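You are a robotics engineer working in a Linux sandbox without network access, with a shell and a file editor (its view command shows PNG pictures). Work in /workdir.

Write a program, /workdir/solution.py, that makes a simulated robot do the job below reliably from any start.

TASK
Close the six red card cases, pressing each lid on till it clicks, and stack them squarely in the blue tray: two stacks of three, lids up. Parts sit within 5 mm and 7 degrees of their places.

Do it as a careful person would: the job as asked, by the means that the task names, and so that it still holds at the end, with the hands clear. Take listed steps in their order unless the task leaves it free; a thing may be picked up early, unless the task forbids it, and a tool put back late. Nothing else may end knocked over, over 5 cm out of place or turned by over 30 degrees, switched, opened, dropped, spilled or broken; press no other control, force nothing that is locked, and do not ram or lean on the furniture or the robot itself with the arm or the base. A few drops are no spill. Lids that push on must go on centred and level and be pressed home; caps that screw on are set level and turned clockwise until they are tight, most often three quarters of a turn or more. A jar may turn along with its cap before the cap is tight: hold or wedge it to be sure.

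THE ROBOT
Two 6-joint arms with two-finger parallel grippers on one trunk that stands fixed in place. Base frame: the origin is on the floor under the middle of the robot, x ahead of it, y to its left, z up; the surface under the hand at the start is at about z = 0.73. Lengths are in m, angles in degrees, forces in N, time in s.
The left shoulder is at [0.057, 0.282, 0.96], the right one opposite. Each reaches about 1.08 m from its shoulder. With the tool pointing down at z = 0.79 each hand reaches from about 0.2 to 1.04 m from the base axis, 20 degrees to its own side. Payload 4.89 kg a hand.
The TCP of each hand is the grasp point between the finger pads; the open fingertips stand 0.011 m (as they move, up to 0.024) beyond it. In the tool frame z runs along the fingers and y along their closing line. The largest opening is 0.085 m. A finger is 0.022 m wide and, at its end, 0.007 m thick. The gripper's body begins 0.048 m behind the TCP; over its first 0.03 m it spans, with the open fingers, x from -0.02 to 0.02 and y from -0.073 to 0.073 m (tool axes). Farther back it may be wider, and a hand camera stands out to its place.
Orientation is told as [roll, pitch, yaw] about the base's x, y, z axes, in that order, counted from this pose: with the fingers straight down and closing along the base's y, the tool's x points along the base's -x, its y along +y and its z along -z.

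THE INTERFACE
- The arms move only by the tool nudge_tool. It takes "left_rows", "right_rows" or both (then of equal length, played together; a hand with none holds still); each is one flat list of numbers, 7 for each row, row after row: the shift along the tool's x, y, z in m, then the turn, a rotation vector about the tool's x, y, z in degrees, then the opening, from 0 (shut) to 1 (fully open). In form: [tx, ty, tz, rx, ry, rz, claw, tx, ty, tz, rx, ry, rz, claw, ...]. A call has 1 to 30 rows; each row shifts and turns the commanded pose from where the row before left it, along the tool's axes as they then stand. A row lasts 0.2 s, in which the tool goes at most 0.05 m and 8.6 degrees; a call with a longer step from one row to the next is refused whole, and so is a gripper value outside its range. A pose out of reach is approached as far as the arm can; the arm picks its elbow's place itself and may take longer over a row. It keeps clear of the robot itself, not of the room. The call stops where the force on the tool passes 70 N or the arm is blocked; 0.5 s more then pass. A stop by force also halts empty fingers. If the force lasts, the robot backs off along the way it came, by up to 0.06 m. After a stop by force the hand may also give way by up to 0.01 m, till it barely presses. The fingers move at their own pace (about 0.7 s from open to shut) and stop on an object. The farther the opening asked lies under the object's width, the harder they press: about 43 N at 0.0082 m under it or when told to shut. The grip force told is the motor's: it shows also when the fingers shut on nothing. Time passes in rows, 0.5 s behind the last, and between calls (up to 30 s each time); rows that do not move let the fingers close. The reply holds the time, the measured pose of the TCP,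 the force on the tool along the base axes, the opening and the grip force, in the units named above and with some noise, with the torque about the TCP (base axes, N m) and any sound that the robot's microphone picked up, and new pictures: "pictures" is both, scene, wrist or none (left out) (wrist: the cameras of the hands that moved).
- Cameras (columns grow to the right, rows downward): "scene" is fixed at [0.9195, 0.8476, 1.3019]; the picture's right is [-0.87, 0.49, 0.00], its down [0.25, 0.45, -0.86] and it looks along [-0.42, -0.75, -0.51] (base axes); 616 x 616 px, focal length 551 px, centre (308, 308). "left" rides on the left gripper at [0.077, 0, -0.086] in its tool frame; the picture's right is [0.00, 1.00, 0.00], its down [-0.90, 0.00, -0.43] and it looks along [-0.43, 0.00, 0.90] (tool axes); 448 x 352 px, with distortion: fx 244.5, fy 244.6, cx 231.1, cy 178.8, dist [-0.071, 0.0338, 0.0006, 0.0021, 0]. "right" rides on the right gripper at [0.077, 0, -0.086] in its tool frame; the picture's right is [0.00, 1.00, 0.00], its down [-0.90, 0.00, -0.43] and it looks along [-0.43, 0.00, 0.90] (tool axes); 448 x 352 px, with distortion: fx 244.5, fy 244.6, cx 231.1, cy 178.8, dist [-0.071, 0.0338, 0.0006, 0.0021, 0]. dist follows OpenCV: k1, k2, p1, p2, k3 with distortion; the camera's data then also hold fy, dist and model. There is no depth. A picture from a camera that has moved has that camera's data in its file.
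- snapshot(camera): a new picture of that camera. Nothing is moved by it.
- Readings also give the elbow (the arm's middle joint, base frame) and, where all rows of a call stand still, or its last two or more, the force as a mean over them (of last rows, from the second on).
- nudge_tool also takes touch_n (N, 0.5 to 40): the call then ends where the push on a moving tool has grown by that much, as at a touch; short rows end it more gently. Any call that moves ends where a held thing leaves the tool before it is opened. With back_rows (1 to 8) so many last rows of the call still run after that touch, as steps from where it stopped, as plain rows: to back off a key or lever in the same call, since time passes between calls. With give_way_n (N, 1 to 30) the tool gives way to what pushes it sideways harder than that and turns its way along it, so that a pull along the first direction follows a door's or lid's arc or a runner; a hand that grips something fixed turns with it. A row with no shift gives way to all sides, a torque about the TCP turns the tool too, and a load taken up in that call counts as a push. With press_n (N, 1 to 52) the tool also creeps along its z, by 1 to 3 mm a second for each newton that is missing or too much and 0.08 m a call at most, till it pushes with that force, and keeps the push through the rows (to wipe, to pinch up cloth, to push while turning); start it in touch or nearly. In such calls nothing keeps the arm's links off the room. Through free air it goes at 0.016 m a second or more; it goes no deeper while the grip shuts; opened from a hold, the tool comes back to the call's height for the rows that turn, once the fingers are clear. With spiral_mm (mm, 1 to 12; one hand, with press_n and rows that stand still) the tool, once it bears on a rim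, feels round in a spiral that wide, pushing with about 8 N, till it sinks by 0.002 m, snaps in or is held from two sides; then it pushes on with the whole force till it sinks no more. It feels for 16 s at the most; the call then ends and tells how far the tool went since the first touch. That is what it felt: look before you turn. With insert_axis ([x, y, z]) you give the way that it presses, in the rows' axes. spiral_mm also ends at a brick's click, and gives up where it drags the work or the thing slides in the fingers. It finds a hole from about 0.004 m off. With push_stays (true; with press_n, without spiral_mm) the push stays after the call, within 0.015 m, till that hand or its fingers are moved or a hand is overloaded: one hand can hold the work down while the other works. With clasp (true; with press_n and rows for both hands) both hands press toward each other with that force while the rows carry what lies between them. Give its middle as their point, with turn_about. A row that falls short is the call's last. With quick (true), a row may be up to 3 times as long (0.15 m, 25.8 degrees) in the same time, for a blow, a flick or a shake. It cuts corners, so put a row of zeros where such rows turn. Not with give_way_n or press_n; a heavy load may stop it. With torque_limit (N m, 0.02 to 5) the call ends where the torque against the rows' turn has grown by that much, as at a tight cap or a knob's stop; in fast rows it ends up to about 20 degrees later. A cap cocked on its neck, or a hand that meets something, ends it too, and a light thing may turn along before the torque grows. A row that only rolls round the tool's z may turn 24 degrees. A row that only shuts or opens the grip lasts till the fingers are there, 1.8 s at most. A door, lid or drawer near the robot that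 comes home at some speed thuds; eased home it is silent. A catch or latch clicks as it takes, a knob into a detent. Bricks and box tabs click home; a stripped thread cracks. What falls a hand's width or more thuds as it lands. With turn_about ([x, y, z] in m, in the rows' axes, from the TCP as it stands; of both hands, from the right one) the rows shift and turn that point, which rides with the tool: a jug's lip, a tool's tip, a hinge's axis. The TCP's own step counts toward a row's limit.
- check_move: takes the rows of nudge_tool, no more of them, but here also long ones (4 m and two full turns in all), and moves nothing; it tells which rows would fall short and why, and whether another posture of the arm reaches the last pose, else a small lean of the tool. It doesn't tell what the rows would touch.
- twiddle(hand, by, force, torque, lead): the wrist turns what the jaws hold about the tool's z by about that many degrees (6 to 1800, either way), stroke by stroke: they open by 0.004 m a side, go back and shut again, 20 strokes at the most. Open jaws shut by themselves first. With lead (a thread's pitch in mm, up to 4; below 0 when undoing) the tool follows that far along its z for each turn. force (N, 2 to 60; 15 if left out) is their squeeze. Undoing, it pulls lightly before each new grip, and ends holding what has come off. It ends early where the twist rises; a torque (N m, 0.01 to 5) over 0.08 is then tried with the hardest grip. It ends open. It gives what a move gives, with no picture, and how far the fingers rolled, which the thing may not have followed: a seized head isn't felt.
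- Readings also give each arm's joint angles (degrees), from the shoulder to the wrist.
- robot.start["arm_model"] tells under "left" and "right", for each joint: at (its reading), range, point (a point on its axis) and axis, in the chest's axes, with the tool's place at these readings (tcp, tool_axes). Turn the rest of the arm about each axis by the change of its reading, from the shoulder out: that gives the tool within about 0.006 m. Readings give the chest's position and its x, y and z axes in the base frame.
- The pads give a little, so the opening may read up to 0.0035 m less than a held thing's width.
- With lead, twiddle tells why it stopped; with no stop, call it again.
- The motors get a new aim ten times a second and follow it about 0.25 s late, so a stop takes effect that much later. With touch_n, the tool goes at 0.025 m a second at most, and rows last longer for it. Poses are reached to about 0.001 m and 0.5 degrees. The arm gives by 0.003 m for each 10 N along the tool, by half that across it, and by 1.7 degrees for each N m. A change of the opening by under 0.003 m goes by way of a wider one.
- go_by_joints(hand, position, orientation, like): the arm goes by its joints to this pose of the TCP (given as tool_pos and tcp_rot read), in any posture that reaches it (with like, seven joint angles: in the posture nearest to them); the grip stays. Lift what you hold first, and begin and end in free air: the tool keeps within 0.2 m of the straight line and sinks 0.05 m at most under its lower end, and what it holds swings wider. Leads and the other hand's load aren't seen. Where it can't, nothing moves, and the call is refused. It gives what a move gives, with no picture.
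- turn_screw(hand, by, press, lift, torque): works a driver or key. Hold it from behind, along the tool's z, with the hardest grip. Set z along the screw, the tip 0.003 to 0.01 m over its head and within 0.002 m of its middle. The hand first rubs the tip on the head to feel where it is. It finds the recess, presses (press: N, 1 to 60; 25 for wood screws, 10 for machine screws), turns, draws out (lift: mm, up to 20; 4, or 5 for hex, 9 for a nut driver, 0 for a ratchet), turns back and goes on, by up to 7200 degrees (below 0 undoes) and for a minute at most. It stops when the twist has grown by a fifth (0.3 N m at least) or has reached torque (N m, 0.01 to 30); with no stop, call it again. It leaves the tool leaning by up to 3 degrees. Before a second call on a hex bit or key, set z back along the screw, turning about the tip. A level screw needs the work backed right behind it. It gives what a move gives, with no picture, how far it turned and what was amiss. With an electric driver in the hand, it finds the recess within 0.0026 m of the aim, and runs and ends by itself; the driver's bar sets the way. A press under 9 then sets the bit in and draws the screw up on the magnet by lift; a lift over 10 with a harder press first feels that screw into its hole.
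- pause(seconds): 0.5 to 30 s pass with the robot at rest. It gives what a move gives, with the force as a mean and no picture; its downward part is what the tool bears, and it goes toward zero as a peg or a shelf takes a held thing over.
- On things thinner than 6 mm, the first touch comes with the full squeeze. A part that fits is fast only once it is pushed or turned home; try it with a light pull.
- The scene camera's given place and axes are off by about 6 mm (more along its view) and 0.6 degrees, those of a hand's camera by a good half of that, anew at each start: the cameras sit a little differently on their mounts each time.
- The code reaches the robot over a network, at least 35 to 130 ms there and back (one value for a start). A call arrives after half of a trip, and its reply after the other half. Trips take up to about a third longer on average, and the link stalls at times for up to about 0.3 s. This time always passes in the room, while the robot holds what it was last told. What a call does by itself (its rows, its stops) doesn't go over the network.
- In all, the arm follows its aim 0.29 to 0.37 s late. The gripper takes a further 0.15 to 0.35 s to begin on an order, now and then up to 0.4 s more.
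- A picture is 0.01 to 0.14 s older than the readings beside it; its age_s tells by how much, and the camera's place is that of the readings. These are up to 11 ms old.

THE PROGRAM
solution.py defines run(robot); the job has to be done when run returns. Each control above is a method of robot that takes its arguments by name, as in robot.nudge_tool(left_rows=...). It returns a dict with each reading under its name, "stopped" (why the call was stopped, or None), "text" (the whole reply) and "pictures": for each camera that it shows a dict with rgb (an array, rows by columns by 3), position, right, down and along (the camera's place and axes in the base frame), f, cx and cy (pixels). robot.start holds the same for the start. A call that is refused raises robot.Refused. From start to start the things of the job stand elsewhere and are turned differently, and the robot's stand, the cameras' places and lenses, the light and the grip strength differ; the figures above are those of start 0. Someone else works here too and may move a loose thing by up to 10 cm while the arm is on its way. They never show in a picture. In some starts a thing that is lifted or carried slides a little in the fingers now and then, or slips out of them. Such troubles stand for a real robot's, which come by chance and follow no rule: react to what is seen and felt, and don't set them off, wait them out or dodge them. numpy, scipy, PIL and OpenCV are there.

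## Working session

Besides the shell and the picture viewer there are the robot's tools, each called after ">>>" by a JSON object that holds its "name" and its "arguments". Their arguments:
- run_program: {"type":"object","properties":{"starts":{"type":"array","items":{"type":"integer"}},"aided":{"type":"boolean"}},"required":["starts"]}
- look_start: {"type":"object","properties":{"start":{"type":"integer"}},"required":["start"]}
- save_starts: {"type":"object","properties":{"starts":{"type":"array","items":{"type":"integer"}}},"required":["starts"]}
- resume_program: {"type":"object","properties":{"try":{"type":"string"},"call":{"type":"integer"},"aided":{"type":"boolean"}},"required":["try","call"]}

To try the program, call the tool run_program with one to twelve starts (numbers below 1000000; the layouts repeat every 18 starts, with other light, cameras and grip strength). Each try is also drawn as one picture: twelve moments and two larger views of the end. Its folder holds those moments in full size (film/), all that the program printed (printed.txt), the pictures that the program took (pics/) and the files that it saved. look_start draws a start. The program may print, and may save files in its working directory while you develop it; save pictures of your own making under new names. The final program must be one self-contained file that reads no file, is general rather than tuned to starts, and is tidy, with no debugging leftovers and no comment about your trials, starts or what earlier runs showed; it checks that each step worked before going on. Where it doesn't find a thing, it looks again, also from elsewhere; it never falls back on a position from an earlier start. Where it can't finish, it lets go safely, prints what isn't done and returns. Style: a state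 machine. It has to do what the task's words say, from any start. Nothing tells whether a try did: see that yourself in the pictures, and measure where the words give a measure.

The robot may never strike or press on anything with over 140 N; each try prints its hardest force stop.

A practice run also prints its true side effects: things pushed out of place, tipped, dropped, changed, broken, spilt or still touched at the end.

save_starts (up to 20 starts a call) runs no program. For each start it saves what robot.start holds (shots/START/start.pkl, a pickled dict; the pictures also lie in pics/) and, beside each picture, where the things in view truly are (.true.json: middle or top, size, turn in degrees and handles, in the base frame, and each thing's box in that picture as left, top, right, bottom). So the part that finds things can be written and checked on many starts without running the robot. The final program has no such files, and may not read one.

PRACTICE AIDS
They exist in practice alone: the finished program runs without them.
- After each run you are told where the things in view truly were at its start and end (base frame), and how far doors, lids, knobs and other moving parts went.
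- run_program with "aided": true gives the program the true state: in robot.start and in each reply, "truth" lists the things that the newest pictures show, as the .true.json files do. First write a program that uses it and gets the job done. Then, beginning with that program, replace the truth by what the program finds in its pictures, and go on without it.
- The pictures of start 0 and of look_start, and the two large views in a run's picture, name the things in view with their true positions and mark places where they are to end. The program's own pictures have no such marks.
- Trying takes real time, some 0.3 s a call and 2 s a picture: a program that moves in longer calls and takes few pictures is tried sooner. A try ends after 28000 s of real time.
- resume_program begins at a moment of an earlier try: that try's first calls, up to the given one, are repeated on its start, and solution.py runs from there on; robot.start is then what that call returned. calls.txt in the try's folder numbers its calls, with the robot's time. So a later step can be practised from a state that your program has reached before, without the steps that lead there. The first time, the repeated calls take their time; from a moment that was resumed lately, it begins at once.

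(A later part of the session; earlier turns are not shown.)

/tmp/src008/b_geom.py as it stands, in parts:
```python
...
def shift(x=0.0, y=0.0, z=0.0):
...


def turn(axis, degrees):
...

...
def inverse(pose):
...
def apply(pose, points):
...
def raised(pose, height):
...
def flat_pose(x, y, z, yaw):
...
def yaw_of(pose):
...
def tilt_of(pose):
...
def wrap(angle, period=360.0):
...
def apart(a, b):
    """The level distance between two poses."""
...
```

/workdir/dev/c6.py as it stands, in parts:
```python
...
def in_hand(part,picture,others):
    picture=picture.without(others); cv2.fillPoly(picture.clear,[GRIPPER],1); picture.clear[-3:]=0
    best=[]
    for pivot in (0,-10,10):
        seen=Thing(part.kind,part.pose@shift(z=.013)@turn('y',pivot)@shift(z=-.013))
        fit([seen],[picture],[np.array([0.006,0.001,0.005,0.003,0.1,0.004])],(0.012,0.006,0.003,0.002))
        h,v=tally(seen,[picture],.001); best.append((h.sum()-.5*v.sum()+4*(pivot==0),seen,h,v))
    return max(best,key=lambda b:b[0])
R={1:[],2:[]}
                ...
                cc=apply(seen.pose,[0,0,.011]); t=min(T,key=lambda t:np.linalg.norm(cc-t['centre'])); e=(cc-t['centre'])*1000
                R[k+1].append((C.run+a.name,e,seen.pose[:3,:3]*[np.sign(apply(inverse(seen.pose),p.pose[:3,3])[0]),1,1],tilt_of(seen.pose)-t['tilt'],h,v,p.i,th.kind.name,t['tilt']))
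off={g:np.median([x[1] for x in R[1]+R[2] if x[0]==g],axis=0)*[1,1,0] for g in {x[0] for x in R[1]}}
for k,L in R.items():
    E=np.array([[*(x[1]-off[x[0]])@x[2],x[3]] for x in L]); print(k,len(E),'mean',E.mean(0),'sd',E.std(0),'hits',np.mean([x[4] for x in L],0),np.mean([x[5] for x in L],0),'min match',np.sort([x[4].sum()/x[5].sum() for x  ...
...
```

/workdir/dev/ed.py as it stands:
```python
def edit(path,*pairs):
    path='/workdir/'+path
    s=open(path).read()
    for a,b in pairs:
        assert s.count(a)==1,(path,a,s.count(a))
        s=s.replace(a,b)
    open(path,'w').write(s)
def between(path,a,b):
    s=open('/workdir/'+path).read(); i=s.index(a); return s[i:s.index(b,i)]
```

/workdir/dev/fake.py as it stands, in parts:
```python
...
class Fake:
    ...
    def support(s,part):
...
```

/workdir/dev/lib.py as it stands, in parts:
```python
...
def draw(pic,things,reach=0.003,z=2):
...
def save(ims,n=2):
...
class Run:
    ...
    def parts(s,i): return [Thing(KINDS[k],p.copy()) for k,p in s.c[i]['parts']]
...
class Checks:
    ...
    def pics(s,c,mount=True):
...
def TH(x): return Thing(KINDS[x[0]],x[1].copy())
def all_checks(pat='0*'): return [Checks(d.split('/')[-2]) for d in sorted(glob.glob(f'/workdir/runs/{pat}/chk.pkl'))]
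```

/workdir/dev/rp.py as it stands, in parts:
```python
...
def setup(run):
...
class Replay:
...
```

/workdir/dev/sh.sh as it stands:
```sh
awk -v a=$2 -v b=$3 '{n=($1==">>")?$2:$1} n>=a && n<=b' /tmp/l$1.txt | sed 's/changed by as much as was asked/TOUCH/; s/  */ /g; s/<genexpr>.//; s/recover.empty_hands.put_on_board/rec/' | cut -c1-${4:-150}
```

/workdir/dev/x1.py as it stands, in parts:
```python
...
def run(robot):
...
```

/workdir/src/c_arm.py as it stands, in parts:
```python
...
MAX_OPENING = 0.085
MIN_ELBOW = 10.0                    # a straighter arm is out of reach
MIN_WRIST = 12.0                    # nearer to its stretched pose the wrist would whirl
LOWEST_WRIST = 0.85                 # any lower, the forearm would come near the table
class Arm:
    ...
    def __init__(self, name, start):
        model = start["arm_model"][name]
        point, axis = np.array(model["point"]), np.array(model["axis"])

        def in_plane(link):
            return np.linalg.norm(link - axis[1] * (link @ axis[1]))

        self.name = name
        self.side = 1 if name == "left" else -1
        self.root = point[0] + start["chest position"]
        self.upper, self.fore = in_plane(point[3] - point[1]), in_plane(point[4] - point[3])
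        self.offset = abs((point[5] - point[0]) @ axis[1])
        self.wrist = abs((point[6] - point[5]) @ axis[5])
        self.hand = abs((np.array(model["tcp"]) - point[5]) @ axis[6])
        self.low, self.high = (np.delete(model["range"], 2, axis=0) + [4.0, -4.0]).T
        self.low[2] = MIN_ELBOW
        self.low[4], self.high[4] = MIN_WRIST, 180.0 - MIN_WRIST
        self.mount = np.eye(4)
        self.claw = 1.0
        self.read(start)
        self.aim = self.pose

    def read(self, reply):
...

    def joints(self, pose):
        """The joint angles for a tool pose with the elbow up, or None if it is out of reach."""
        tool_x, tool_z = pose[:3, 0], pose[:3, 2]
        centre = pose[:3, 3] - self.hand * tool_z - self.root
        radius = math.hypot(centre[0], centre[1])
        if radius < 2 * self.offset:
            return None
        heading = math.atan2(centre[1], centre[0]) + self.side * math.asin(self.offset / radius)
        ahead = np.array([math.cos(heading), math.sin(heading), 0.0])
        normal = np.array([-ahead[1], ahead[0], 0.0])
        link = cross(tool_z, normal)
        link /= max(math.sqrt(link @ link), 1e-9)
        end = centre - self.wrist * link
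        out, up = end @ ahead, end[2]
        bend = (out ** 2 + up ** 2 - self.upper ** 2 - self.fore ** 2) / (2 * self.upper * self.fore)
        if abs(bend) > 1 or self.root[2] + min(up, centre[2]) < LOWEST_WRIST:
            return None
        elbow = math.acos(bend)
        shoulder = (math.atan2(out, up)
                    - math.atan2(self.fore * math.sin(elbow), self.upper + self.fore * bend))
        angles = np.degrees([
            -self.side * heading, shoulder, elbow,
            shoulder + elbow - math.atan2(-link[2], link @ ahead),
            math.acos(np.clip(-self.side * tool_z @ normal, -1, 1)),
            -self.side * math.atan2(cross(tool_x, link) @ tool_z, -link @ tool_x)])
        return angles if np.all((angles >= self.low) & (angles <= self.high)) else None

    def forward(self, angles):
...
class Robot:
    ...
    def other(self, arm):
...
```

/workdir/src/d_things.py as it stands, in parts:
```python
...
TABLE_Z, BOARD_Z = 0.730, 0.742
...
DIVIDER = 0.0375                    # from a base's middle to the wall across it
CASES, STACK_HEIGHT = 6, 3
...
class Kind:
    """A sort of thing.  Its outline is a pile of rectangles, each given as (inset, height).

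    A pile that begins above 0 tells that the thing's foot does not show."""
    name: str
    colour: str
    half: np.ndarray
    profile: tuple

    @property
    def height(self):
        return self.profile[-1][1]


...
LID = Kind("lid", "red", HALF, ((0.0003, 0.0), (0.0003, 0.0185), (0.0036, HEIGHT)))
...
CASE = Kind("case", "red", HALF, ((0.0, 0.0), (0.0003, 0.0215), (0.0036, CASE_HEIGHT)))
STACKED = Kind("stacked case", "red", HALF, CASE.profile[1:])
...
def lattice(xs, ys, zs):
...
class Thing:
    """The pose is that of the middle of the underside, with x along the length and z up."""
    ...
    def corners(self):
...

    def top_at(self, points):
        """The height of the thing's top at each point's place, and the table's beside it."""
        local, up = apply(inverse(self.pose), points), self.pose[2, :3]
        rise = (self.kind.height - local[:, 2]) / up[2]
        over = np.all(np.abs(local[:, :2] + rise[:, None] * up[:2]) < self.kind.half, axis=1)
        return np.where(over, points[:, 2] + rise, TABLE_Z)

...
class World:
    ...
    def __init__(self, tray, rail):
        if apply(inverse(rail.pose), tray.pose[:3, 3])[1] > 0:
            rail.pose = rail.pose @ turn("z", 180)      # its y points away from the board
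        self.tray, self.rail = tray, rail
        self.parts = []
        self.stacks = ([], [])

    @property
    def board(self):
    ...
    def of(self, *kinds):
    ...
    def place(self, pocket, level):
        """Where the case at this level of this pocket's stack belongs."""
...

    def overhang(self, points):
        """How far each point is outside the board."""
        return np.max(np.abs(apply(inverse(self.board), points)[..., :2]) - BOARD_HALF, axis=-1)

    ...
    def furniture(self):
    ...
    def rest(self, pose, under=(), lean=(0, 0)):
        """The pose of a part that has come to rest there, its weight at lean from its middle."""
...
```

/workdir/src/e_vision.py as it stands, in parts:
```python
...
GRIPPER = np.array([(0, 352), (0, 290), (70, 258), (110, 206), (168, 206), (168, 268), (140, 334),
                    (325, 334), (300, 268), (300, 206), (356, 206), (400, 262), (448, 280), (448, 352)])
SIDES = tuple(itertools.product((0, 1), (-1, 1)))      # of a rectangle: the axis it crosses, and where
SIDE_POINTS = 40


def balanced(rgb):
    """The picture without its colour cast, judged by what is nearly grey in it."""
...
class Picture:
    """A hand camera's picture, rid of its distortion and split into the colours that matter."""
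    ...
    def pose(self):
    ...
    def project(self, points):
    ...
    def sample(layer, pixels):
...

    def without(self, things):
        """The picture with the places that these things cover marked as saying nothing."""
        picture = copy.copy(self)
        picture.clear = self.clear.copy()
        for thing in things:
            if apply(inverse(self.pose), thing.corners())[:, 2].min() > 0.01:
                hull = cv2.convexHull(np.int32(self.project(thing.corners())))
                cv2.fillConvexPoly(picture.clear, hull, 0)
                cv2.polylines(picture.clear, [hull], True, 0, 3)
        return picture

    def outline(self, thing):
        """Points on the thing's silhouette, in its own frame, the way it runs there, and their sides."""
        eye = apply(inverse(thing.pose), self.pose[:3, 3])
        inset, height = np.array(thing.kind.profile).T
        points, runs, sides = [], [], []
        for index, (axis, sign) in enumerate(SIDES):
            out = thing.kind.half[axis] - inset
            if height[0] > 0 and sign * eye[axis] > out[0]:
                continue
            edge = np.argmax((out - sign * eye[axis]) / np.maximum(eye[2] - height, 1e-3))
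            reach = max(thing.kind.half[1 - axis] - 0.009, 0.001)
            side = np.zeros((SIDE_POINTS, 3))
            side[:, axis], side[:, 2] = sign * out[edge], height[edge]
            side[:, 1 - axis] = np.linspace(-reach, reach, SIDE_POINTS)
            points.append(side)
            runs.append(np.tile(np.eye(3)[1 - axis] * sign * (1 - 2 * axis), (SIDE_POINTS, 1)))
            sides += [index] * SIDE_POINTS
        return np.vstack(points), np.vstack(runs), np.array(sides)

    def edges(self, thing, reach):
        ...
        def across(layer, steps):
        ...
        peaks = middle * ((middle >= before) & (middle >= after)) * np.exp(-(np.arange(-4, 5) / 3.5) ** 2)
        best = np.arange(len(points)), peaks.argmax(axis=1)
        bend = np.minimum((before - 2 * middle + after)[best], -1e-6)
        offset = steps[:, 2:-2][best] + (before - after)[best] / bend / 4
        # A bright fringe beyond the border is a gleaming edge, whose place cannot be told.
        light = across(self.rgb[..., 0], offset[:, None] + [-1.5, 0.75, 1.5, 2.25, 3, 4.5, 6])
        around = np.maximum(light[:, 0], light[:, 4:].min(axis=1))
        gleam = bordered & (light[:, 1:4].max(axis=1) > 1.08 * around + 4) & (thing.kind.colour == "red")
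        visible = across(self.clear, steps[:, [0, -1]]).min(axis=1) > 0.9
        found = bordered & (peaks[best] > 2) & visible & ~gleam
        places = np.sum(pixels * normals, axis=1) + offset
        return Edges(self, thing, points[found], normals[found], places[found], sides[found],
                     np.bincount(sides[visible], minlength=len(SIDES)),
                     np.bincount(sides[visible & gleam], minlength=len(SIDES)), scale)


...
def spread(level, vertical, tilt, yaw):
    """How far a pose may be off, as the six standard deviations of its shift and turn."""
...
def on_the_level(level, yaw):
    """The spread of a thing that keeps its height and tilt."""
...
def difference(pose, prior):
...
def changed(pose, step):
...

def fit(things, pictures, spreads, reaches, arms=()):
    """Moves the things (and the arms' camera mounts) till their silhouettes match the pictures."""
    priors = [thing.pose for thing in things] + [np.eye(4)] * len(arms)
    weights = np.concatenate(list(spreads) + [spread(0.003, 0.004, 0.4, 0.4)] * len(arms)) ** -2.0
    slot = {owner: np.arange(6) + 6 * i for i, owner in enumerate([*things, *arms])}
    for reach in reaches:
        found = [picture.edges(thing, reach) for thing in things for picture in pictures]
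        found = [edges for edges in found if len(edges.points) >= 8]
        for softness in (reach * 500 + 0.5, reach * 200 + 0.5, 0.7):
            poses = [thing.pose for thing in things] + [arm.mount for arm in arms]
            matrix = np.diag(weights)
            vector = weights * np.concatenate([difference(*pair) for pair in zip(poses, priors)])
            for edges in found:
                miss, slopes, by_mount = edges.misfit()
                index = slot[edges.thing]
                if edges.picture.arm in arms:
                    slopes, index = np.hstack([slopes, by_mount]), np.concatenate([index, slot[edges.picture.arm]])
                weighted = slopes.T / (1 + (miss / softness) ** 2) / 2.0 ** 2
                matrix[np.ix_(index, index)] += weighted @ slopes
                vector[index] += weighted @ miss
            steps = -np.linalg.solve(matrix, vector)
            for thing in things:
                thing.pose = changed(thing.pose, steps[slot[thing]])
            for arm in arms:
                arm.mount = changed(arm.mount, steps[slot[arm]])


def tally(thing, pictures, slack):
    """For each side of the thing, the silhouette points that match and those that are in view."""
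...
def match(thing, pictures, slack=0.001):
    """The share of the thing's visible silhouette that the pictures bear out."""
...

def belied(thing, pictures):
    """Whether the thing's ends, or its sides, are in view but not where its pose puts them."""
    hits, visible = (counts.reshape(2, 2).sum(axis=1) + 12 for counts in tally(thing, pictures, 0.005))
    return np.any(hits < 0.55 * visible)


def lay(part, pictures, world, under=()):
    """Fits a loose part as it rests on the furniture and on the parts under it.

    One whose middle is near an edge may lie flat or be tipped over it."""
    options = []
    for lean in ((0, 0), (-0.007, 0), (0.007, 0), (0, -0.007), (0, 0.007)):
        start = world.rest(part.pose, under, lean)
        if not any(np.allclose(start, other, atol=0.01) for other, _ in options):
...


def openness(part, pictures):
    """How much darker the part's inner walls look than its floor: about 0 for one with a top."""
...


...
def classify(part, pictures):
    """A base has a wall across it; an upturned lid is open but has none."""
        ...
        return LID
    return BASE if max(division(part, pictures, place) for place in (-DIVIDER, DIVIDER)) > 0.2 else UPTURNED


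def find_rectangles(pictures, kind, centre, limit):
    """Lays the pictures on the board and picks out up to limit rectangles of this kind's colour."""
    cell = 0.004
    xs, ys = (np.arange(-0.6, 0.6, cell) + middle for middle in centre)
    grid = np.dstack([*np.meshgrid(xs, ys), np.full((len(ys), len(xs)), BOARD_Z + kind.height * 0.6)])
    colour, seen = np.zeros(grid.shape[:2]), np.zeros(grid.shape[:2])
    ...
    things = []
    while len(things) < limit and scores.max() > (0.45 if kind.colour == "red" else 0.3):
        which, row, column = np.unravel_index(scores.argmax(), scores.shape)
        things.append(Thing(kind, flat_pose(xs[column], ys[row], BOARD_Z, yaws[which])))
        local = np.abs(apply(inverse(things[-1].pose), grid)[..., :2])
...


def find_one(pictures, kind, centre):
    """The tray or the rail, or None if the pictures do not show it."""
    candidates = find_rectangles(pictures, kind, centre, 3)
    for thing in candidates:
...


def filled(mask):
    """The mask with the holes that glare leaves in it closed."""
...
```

```bash
cd /workdir && export OMP_NUM_THREADS=1 && cat > dev/c7.py <<'E'
exec(open('/workdir/dev/c6.py').read().split('R={1')[0])
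ims=[]
want=[int(a) for a in sys.argv[2:]]
for C in all_checks(sys.argv[1]):
    for c0,c in zip(C.all,C.all[1:]):
        if c0['what']=='look_in_hand' and c['what']=='confirm':
            for k,p in enumerate(C.pics(c)):
                if p.i not in want: continue
                p.clear=Picture(dict(C.D['log'][p.i][2]['pictures'][p.arm.name],rgb=np.zeros((352,448,3))),p.arm).clear
                a=p.arm; j=[q for q in range(p.i) if C.D['log'][q][0]=='nudge_tool']; a.read(C.D['log'][j[-1]][2]); now=a.pose
                a.read(C.D['log'][[q for q in j if q<c0['pics'][0][0]][-1]][2]); th=TH(c0['thing']); th.pose=now@inverse(a.pose)@th.pose
                s,seen,h,v=in_hand(th,p,[TH(x) for x in c['parts']+c['stacked']])
                print(p.i,difference(seen.pose,th.pose)*[1e3,1e3,1e3,57,57,57],'held',(inverse(now)@seen.pose)[:3,3]*1000,[ (t['name'],t['tilt'],(np.array(t['centre'])-now[:3,3])*1000) for t in C.D['log'][p.i][2]['truth'] if 'lid' in t['name'] and np.linalg.norm(np.array(t['centre'])-now[:3,3])<.05])
                cv2.fillPoly(p.clear,[GRIPPER],1)
                ims.append(draw(p,[seen],0.003,2)[200:])
save(ims,2)
E
python3 dev/c7.py '012_start74' 421 423 448 450
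```

```text
421 [ 1.0  1.2  2.3  0.0  7.0  0.0] held [ 2.5 -1.2 20.2] [('red case lid', 16, array([ 0.4,  2.8, -5.2]))]
423 [ 7.3  1.1  2.2 -0.0 11.7  0.2] held [ 8.8 -1.1 20.3] [('red case lid', 13, array([ 0.1,  3.4, -4.9]))]
448 [ 6.6 -0.4  0.1 -0.0 -0.2  0.1] held [ 8.2 -0.8 19.0] [('red case lid', 9, array([ 0.2,  3.3, -4.1]))]
450 [ 6.5 -0.3 -0.2 -0.0 -0.2  0.1] held [ 8.1 -0.9 19.3] [('red case lid', 9, array([ 0.2,  3.7, -4.3]))]
```

View /workdir/w.png

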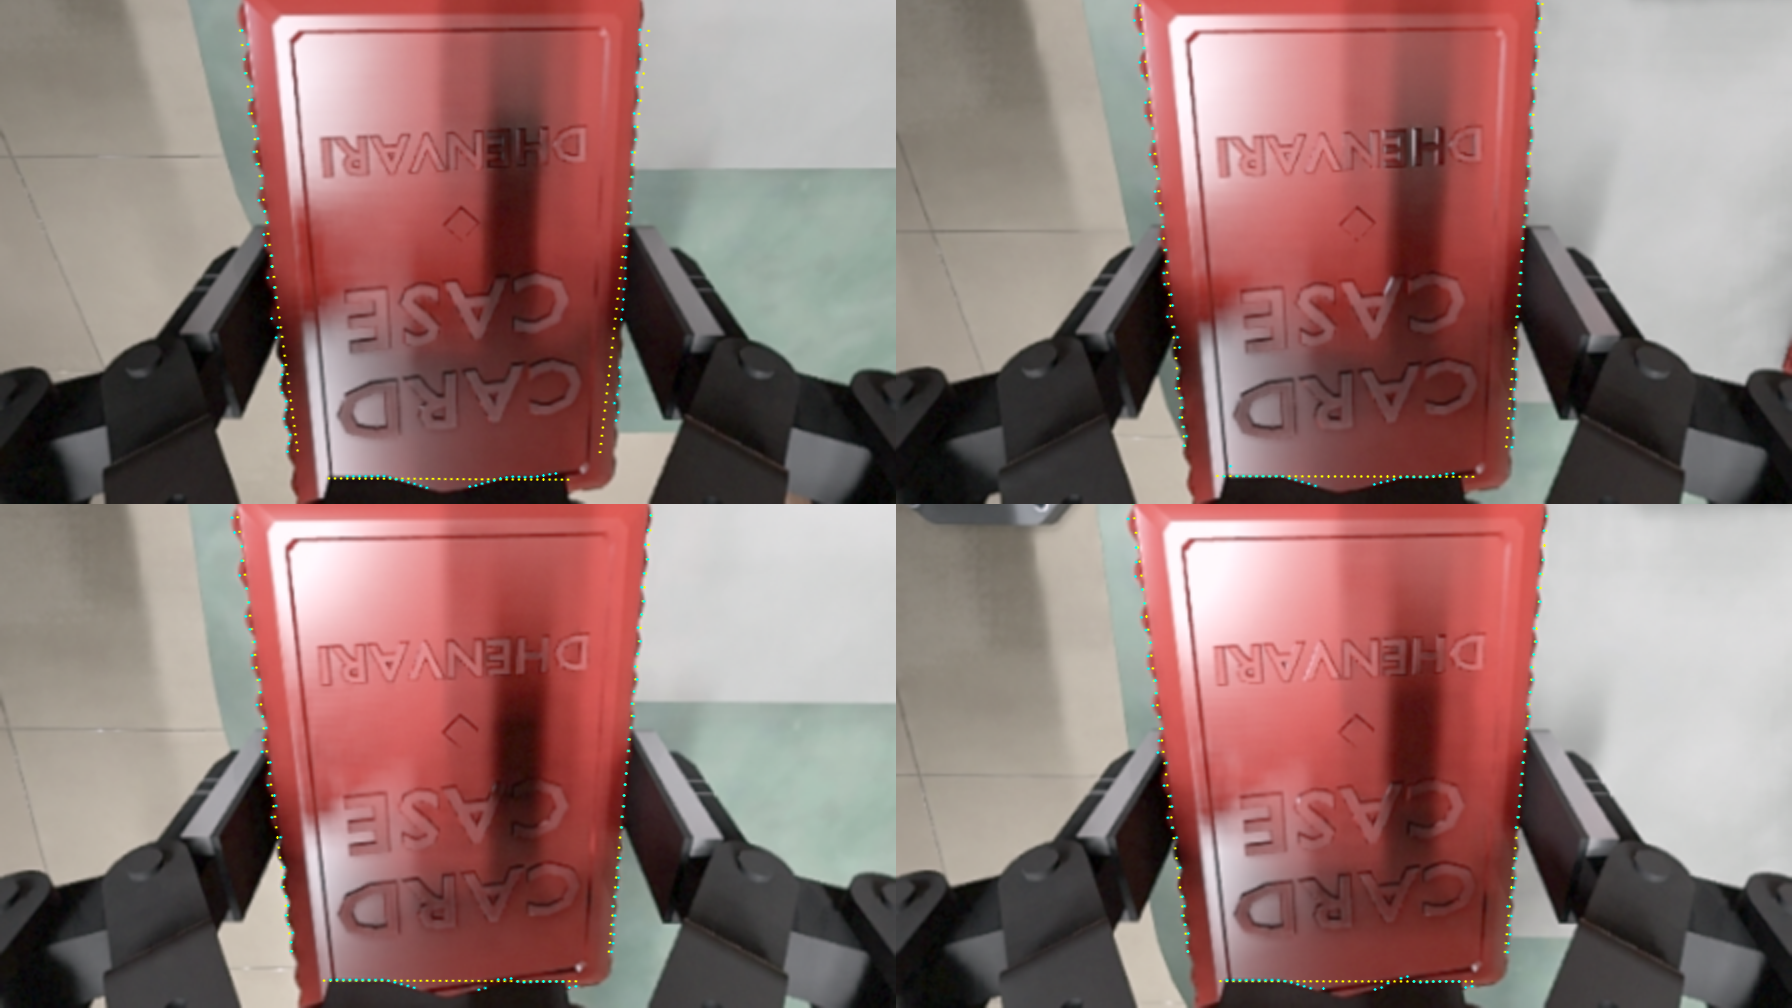

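```bash
cd /workdir && export OMP_NUM_THREADS=1 && sed -i 's/picture.clear\[-3:\]=0/picture.clear[-22:]=0/' dev/c6.py && python3 dev/c6.py '012*' && python3 dev/c6.py '010*'
```

```text
1 96 mean [-0.5  0.0 -0.6 -0.1] sd [ 0.5  0.5  0.6  1.2] hits [ 21.3  17.8  33.1  29.4] [ 25.2  22.0  38.8  36.2] min match [ 66.0  66.0  69.5  69.9  71.2  71.7]
   012_start74left (266, 'lid', 7) [ 0.6 -1.3 -1.0 -2.3] [ 12.0  32.0  31.0  20.0] [ 31.0  40.0  40.0  33.0]
   012_start74right (421, 'lid', 16) [ 0.3  1.2 -2.2 -4.0] [  0.0  35.0  30.0  29.0] [  0.0  40.0  38.0  38.0]
   012_start74right (434, 'lid', 11) [-0.4  1.0 -2.1 -4.5] [  0.0  33.0  33.0  28.0] [  0.0  40.0  38.0  38.0]
   012_start74right (448, 'lid', 9) [ 0.7  0.9 -2.1 -8.7] [  0.0   5.0  36.0  32.0] [  0.0  14.0  38.0  38.0]
   012_start76left (230, 'lid', 0) [-2.2 -0.0 -0.8  0.5] [  3.0  28.0  40.0  40.0] [  3.0  40.0  40.0  40.0]
2 96 mean [-0.2  0.0 -0.6 -0.2] sd [ 0.9  0.5  0.6  1.5] hits [  4.9   4.8  29.9  28.4] [  5.8   5.4  36.4  35.3] min match [ 48.5  53.5  56.1  61.2  61.4  63.5]
   012_start72right (79, 'lid', 1) [ 3.2  0.1 -0.2 -0.2] [  0.0   0.0  34.0  16.0] [  0.0   0.0  40.0  29.0]
   012_start72left (280, 'lid', 8) [ 2.8 -0.4 -0.4 -1.7] [  0.0   0.0  28.0  25.0] [  0.0   0.0  31.0  31.0]
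   012_start74left (268, 'lid', 6) [-0.8 -0.8 -1.3 -5.3] [  0.0   0.0  34.0  33.0] [  0.0   0.0  40.0  36.0]
   012_start74right (423, 'lid', 13) [ 0.2  1.0 -2.4 -3.7] [  0.0   2.0  38.0  26.0] [  0.0   2.0  38.0  38.0]
   012_start74right (436, 'lid', 9) [ 0.3  1.1 -1.8 -8.7] [  0.0   4.0  30.0  34.0] [  0.0   4.0  38.0  39.0]
   012_start74right (450, 'lid', 9) [ 0.3  1.0 -2.1 -8.8] [  0.0   4.0  36.0  31.0] [  0.0   4.0  38.0  38.0]
   012_start79right (477, 'case', 0) [-2.3  0.0 -0.0  0.2] [  0.0   0.0  32.0  19.0] [  3.0   0.0  40.0  28.0]
1 14 mean [-0.8  0.3 -0.3  0.3] sd [ 0.5  0.5  0.5  0.2] hits [ 18.0  22.6  32.1  28.8] [ 20.9  30.1  39.5  36.1] min match [ 54.3  67.6  73.3  76.7  76.9  77.5]
2 14 mean [-0.3  0.1 -0.2  0.2] sd [ 0.6  0.5  0.5  0.3] hits [  9.9   1.8  28.4  28.6] [ 10.2   1.9  37.5  34.9] min match [ 54.4  58.0  65.2  70.0  72.5  76.8]
```

```bash
cd /workdir && export OMP_NUM_THREADS=1 && cat > /tmp/c8.py <<'E'
s=open('/workdir/dev/c6.py').read()
s=s.replace("th.kind.name,t['tilt']))","th.kind.name,t['tilt'],difference(seen.pose,th.pose)*[1e3*np.sign(apply(inverse(seen.pose),p.pose[:3,3])[0]),1e3,1e3,57,57*np.sign(apply(inverse(seen.pose),p.pose[:3,3])[0]),57]))")
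s=s[:s.index('for k,L in R.items')]
exec(s)
for k,L in R.items():
    D=np.array([x[-1] for x in L]); print(k,'median',np.median(D,0),'mad',1.48*np.median(abs(D-np.median(D,0)),0))
    for g in sorted({x[0] for x in L}): print('   ',g,np.median([x[-1] for x in L if x[0]==g],0)[[0,2,4]],end='')
    print()
E
python3 /tmp/c8.py '01[02]*'; grep -n "out of reach" /tmp/l73.txt; sh dev/sh.sh 73 20 45
```

```text
1 median [-0.3 -0.1 -0.4 -0.0 -0.0  0.0] mad [ 0.9  0.5  0.7  0.0  0.5  0.1]
    010_start54left [-0.2 -0.1  0.1]    010_start54right [-0.5 -1.2 -0.1]    010_start55left [-0.6  0.2 -0.0]    010_start55right [-0.2 -0.9 -0.3]    010_start67left [-0.7 -0.0  0.2]    010_start67right [ 0.7 -0.4 -0.3]    012_start72left [-1.6 -2.4  1.1]    012_start72right [-0.4 -0.5 -0.3]    012_start73left [-0.3 -0.3  0.0]    012_start73right [-0.5 -0.1  0.1]    012_start74left [-0.1 -1.8 -0.1]    012_start74right [ 0.5  0.2  0.3]    012_start75left [-0.1 -0.1 -0.2]    012_start75right [-1.0 -1.0 -0.3]    012_start76left [-0.2 -0.3 -0.1]    012_start76right [-0.4 -1.0  0.0]    012_start79left [-0.6 -0.4  0.1]    012_start79right [ 0.1 -0.6 -0.1]
2 median [-0.0 -0.2 -0.4  0.0  0.0  0.0] mad [ 0.0  0.4  0.7  0.0  0.6  0.0]
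    010_start54left [ 0.3 -0.0  0.2]    010_start54right [-0.3 -1.3  0.1]    010_start55left [-0.0  0.1 -0.1]    010_start55right [-0.0 -2.4 -0.2]    010_start67left [ 0.0 -0.2 -0.0]    010_start67right [ 0.9 -4.3  0.3]    012_start72left [-0.0 -3.3  0.3]    012_start72right [ 0.0 -0.4 -0.3]    012_start73left [ 0.0 -1.6 -0.1]    012_start73right [ 0.0 -0.3  0.0]    012_start74left [-0.3 -1.9  0.2]    012_start74right [ 0.0 -0.3  0.8]    012_start75left [ 0.0  0.1  0.0]    012_start75right [ 0.0 -1.1 -0.1]    012_start76left [-0.3 -0.3 -0.2]    012_start76right [-0.1 -1.0  0.1]    012_start79left [ 0.0 -0.5  0.2]    012_start79right [-0.0 -0.5 -0.0]
136:   >> 118 HAND_OVER: out of reach
20 survey/look_with_both/look pic right
21 survey/look_with_both l 8 t 27.8 [649.2 204.6 943.3] err [-0.4 0.3 0.4] F [ 0.1 -0.1 -0.4] T [0.0, 0.02, -0.03] 0.0854 
21 survey/look_with_both r 8 t 27.8 [ 658.4 -355.5 942.7] err [ 0.9 0.1 -0.2] F [ 0.1 -0.9 -0.4] T [-0.01, -0.01, -0.02] 0.0854 
22 survey/look_with_both/look pic left
23 survey/look_with_both/look pic right
 >> 23 SURVEY: the parts that show do not add up to six cases
24 recover/empty_hands l 2 t 38.4 [651.1 195.6 991.4] err [-0.1 0.5 -0.9] F [0.1 0.9 0.2] T [0.04, -0.02, 0.02] 0.0854 
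25 recover/empty_hands r 2 t 39.6 [ 660.1 -365.6 991.5] err [ 0.2 -0.6 -0.3] F [0.4 0.5 0.2] T [-0.01, -0.02, 0.01] 0.0854 
26 survey/look_with_both l 13 t 43.1 [ 485.7 479.5 1041.7] err [ 1.0 0.6 -0.1] F [ 0.6 0.8 -0.1] T [0.02, -0.01, 0.02] 0.0854 
26 survey/look_with_both r 13 t 43.1 [ 519.4 -94.7 1035.4] err [-0.9 -0.1 -0.2] F [-0.6 0.7 0.2] T [-0.02, 0.0, 0.03] 0.0854 
27 survey/look_with_both/look pic left
28 survey/look_with_both/look pic right
29 survey/look_with_both l 6 t 45.4 [ 486.0 360.1 1040.9] err [ 0.9 0.3 -0.9] F [0.2 0.6 0.0] T [0.03, 0.01, -0.02] 0.0854 
29 survey/look_with_both r 6 t 45.4 [ 499.9 -234.5 1038.6] err [-0.6 0.2 -0.6] F [-0.8 0.1 0.1] T [0.03, 0.01, 0.01] 0.0854 
30 survey/look_with_both/look pic left
31 survey/look_with_both/look pic right
32 survey/look_with_both l 5 t 47.5 [ 499.4 233.5 1039.7] err [-0.7 0.1 0.6] F [-0.3 0.1 0.4] T [0.01, 0.01, 0.0] 0.0854 
32 survey/look_with_both r 5 t 47.5 [ 486.1 -361.9 1041.3] err [-0.2 -0.9 -0.5] F [-0.2 0.5 -0.4] T [0.01, -0.02, -0.02] 0.0854 
33 survey/look_with_both/look pic left
34 survey/look_with_both/look pic right
35 survey/look_with_both l 13 t 51.3 [622.1 190.7 943.4] err [-0.5 -1.6 0.5] F [0.0 0.3 0.5] T [-0.04, -0.01, 0.02] 0.0854 
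35 survey/look_with_both r 13 t 51.3 [ 623.4 -127.1 942.2] err [ 0.2 0.6 -0.7] F [-0.2 -1.3 0.3] T [-0.01, 0.01, 0.0] 0.0854 
36 survey/look_with_both/look pic left
37 survey/look_with_both/look pic right
38 survey/look_with_both l 7 t 53.8 [622.6 412.6 942.0] err [ 0.4 0.3 -0.9] F [ 0.6 -0.8 1.3] T [0.01, 0.02, -0.02] 0.0854 
38 survey/look_with_both r 7 t 53.8 [623.2 92.2 942.4] err [ 0.4 -0.1 -0.5] F [-0.9 0.1 -0.7] T [0.0, -0.05, 0.0] 0.0854 
39 survey/look_with_both/look pic left
40 survey/look_with_both/look pic right
41 survey/look_with_both l 22 t 59.4 [622.4 425.2 943.3] err [ 0.2 -0.6 0.4] F [-1.0 -0.4 0.2] T [0.01, -0.01, -0.04] 0.0854 
41 survey/look_with_both r 22 t 59.4 [ 623.3 -133.4 944.1] err [0.0 0.8 1.2] F [ 0.1 0.0 -0.5] T [0.01, 0.04, -0.01] 0.0854 
42 survey/look_with_both/look pic left
43 survey/look_with_both/look pic right
44 survey/look_with_both l 8 t 62.1 [622.4 184.7 942.6] err [-0.3 -1.1 -0.3] F [ 0.6 -0.7 -0.1] T [-0.02, -0.01, 0.02] 0.0854 
44 survey/look_with_both r 8 t 62.1 [ 623.0 -375.3 943.7] err [-0.7 -1.1 0.8] F [0.3 0.2 0.2] T [0.01, 0.04, -0.01] 0.0854 
45 survey/look_with_both/look pic left
```

```bash
cd /workdir && export OMP_NUM_THREADS=1 && sh dev/sh.sh 73 110 119 170; cat > /tmp/m.py <<'E'
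import sys; sys.path.insert(0,'/workdir/dev')
from rp import *
import numpy as np
np.set_printoptions(precision=3,suppress=True,linewidth=200)
G=setup('012_start73'); link=Replay('012_start73'); job=G['Job'](link); J=G['Job']; w=J.way
def way(s,arm,goal):
    r=w(s,arm,goal)
    if r is None:
        print(link.i,arm.name,arm.joints(arm.aim),arm.joints(goal),arm.aim[:3,3],goal[:3,3],arm.low,arm.high)
        for lv in (0,.03,.06,.1,.15): print(lv,arm.joints(G['raised'](arm.aim,lv)),arm.joints(G['raised'](goal,lv)))
        raise End
    return r
J.way=way
try: job.run()
except End: pass
E
python3 /tmp/m.py
```

```text
110 pick/straddle/settle l 2 t 190.3 [755.8 425.5 783.4] err [ 0.2 -0.5 -0.5] F [ 0.6 0.1 -0.5] T [-0.01, -0.01, 0.05] 0.0851 
111 pick/straddle/feel l 14 t 193.9 [755.3 426.1 762.5] err [-0.3 0.1 0.6] F [ 0.0 -0.7 -0.7] T [-0.01, -0.03, 0.0] 0.0851 
112 pick/take/grip l 1 t 196.2 [755.3 426.0 762.8] err [-0.1 -0.1 0.4] F [-0.5 -0.1 0.1] T [0.0, 0.0, -0.01] 0.0798 
113 pick l 2 t 197.4 [755.9 426.7 809.1] err [ 0.6 0.7 -0.6] F [ 0.8 0.0 -0.3] T [-0.01, 0.05, -0.01] 0.0798 
114 hand_over/travel l 17 t 201.7 [619.4 124.2 900.8] err [ 0.7 -0.2 0.8] F [ 0.7 -0.6 -0.1] T [0.03, 0.01, 0.0] 0.0798 
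115 hand_over/travel r 17 t 206.1 [589.6 12.3 895.7] err [-0.2 -0.5 -1.2] F [-0.4 0.0 0.6] T [-0.01, 0.0, -0.01] 0.0852 
116 hand_over r 3 t 207.5 [600.0 51.6 884.3] err [-0.3 -0.9 0.2] F [-0.6 -0.2 0.4] T [0.01, 0.03, -0.02] 0.0852 
117 hand_over/look pic right
118 hand_over/settle r 2 t 209.0 [608.2 73.9 873.8] err [ 0.2 -0.4 -0.3] F [-0.6 0.6 -0.7] T [0.0, -0.03, 0.0] 0.0852 
 >> 118 HAND_OVER: out of reach
119 recover/empty_hands r 2 t 210.2 [596.0 27.5 887.7] err [0.1 0.0 0.2] F [ 0.5 -0.5 1.2] T [0.02, 0.0, 0.0] 0.0852 
SURVEY: the parts that show do not add up to six cases
HAND_OVER: out of reach
PICK: the base is not where it was
CLOSE: the lid does not go on
Done: six closed cases stand in the tray, in two stacks of three.
```

```bash
cd /workdir && cp -r src /tmp/src_before && cat > /tmp/e1.py <<'E'
exec(open('/workdir/dev/ed.py').read())
edit('src/c_arm.py',
('''MIN_ELBOW = 10.0                    # a straighter arm is out of reach
MIN_WRIST = 12.0 ''','''MIN_ELBOW = 8.0                     # a straighter arm is out of reach
MIN_WRIST = 9.0  '''),
('+ [4.0, -4.0]).T','+ [1.5, -1.5]).T'),
('''    def joints(self, pose):
        """The joint angles for a tool pose with the elbow up, or None if it is out of reach."""''',
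'''    def joints(self, pose, margin=0.0):
        """The joint angles for a tool pose with the elbow up, or None if one is within margin of its end."""'''),
('''np.all((angles >= self.low) & (angles <= self.high)) else None
''','''np.all((angles >= self.low + margin) & (angles <= self.high - margin)) else None

    def reaches(self, pose, margin, elbow):
        """Whether the arm gets to the pose with its elbow bent by at least this much."""
        angles = self.joints(pose, margin)
        return angles is not None and angles[2] > elbow
'''))
edit('src/d_things.py',
('''    def top_at(self, points):''','''    def face(self):
        """Points all over the thing's top."""
        x, y = self.kind.half - 0.004
        return apply(self.pose, lattice(np.linspace(-x, x, 13), np.linspace(-y, y, 9), [self.kind.height]))

    def top_at(self, points):'''),
('''    @property
    def lies_flat(self):''','''    def overlaps(self, other):
        return np.any(self.top_at(other.face()) > TABLE_Z)

    def lies_on(self, other):
        face = other.face()
        return np.any(self.top_at(face) > face[:, 2] + 0.001) and self.pose[2, 3] > other.pose[2, 3]

    def sits_at(self, pose):
        return (apart(self.pose, pose) < 0.0033 and abs(self.pose[2, 3] - pose[2, 3]) < 0.005
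                and abs(wrap(yaw_of(self.pose) - yaw_of(pose), 180)) < 3.5 and tilt_of(self.pose) < 2.5)

    @property
    def lies_flat(self):'''),
('''        self.parts = []
        self.stacks = ([], [])
''','''        self.parts = []         # those that are loose
        self.stacks = ([], [])
        self.fallen = []        # parts that slipped out of a hand, as they were last held
        self.closed = 0
'''),
('''    def overhang(self, points):''','''    def sort_stacks(self):
        """Counts just those cases as stacked that sit at their places."""
        for pocket, stack in enumerate(self.stacks):
            if stack and not stack[-1].sits_at(self.place(pocket, len(stack) - 1)):
                self.parts.append(Thing(CASE, stack.pop().pose))
            for case in sorted(self.of(CASE), key=lambda case: case.pose[2, 3]):
                if len(stack) < STACK_HEIGHT and case.sits_at(self.place(pocket, len(stack))):
                    self.parts.remove(case)
                    stack.append(Thing(STACKED, case.pose))

    def follow(self, moved, before):
        """Moves the tray and the stacks along with the one of them that was seen to have moved."""
        change = moved.pose @ inverse(before)
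        for thing in (self.tray, *self.stacked):
            if thing is not moved:
                thing.pose = change @ thing.pose

    def join(self, base):
        """Notes that a lid has clicked onto the base."""
        base.kind = CASE
        self.closed += 1

    def covered(self, thing, but=None):
        return any(part.lies_on(thing) for part in self.parts if part not in (thing, but))

    def overhang(self, points):'''))
edit('src/e_vision.py',
(between('src/e_vision.py','    def without(self, things):','    def outline(self'),
'''    def without(self, things, margin=2):
        """The picture with what these things cover, and margin pixels more, marked as saying nothing."""
        covered = np.zeros(self.clear.shape, np.uint8)
        for thing in things:
            if apply(inverse(self.pose), thing.corners())[:, 2].min() > 0.01:
                cv2.fillConvexPoly(covered, cv2.convexHull(np.int32(self.project(thing.corners()))), 1)
        picture = copy.copy(self)
        picture.clear = self.clear * (1 - (cv2.dilate if margin > 0 else cv2.erode)(covered, None, iterations=abs(margin)))
        return picture

'''),
('''        visible = across(self.clear, steps[:, [0, -1]]).min(axis=1) > 0.9
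''','''        shaded = ~bordered & (across(self.rgb, np.array([[-2.5]])).max(axis=(1, 2)) < DARK)
        visible = (across(self.clear, steps[:, [0, -1]]).min(axis=1) > 0.9) & ~shaded
'''),
('''SIDE_POINTS = 40
''','''SIDE_POINTS = 40
DARK = 24                           # no colour can be told in a pixel darker than this
GOOD_MATCH = 0.55
'''),
('(-DIVIDER, DIVIDER)) > 0.2 else','(-DIVIDER, DIVIDER)) > 0.16 else'),
('''def find_rectangles(pictures, kind, centre, limit):
    """Lays the pictures on the board and picks out up to limit rectangles of this kind's colour."""''',
'''def find_rectangles(pictures, kind, centre, limit, least, level=BOARD_Z):
    """Lays the pictures on a level and picks out up to limit rectangles of this kind's colour."""'''),
('BOARD_Z + kind.height * 0.6','level + kind.height * 0.6'),
('scores.max() > (0.45 if kind.colour == "red" else 0.3):','scores.max() > least:'),
('flat_pose(xs[column], ys[row], BOARD_Z, yaws[which])','flat_pose(xs[column], ys[row], level, yaws[which])'),
('find_rectangles(pictures, kind, centre, 3)','find_rectangles(pictures, kind, centre, 3, 0.3)'),
('''def filled(mask):''','''def find_topmost(pictures, world, clear, hidden):
    """The part that best explains the red that the others leave over.  It may lie on any of them."""
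    pictures = [picture.without(clear) for picture in pictures]
    remains = [picture.without(hidden) for picture in pictures]
    pictures = [picture.without(hidden, margin=-5) for picture in pictures]
    starts = [raised(part.pose, height) for part in hidden for height in (0.005, 0.013, part.kind.height)]
    for level in {BOARD_Z, *(round(part.pose[2, 3] + part.kind.height, 2) for part in hidden + world.stacked)}:
        for found in find_rectangles(remains, LID, world.board[:2, 3], 2, 0.25, level):
            starts += [found.pose, world.rest(found.pose, clear + hidden)]
    options = [Thing(LID, start) for start in starts]
    for option in options:
        fit([option], pictures, [spread(0.01, 0.008, 8, 8)], (0.015, 0.01, 0.006, 0.003))
    best = max(options, key=lambda option: np.sum([2, -1] @ np.array(tally(option, pictures, 0.001))), default=None)
    if best is None or match(best, pictures) < 0.35:
        return None
    best.kind = classify(best, pictures)
    return best


def is_red(part, pictures):
    """Whether the part, or something that lies on it, may still be where it was."""
    red = seen = 1e-6
    for picture in pictures:
        pixels = picture.project(part.face()[None])
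        weights = picture.sample(picture.clear, pixels)
        red += np.sum(weights * picture.sample(np.maximum(filled(picture.mask["red"]), picture.glare), pixels))
        seen += np.sum(weights)
    return red > 0.8 * seen


def find_in_hand(part, picture, others):
    """A held part as the hand's camera sees it, or None.  It may have slid or swung between the pads."""
    picture = picture.without(others)
    cv2.fillPoly(picture.clear, [GRIPPER], 1)
    picture.clear[GRIPPER_BODY:] = 0
    options = [Thing(part.kind, part.pose @ shift(z=0.013) @ turn("y", swing) @ shift(z=-0.013)) for swing in (0, -10, 10)]
    for option in options:
        fit([option], [picture], [np.array([0.006, 0.001, 0.005, 0.003, 0.1, 0.004])], (0.012, 0.006, 0.003, 0.002))
    best = max(options, key=lambda option: support(option, [picture]) + 8 * (option is options[0]))
    return best if match(best, [picture]) > 0.4 else None


def filled(mask):'''),
('np.sum([2, -1] @ np.array(tally(option, pictures, 0.001)))','support(option, pictures)'),
('''def belied(thing''','''def support(thing, pictures):
    """How many more points of the thing's silhouette the pictures bear out than they speak against."""
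    hits, visible = tally(thing, pictures, 0.001)
    return 2 * hits.sum() - visible.sum()


def belied(thing'''),
('''SIDES = tuple(''','''GRIPPER_BODY = 330                  # the first row of the picture in which it may be
SIDES = tuple('''),
('''def fit(things, pictures''','''def corrected(pose, seen, doubt):
    """The pose moved to the one seen: by half of a change within its doubt, and not where that is 0."""
    change = difference(seen, pose)
    return changed(pose, (change - np.clip(change / 2, -doubt, doubt)) * (doubt > 0))


def fit(things, pictures'''),
(between('src/e_vision.py','def lay(part','def openness'),
'''def lay(part, pictures, world):
    """Fits a loose part as it rests on the furniture.  Near an edge it may lie flat or be tipped over it."""
    options = []
    for lean in ((0, 0), (-0.007, 0), (0.007, 0), (0, -0.007), (0, 0.007)):
        start = world.rest(part.pose, lean=lean)
        if not any(np.allclose(start, other, atol=0.01) for other, _ in options):
            option = Thing(part.kind, start)
            for reach in (0.008, 0.005, 0.003):
                fit([option], pictures, [on_the_level(0.008, 6)], [reach])
                option.pose = world.rest(option.pose, lean=lean)
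            options.append((start, option))
    part.pose = max((option for _, option in options),
                    key=lambda option: match(option, pictures) + 0.05 * option.lies_flat).pose


'''))
E
python3 /tmp/e1.py
```

```text
(no output)
```

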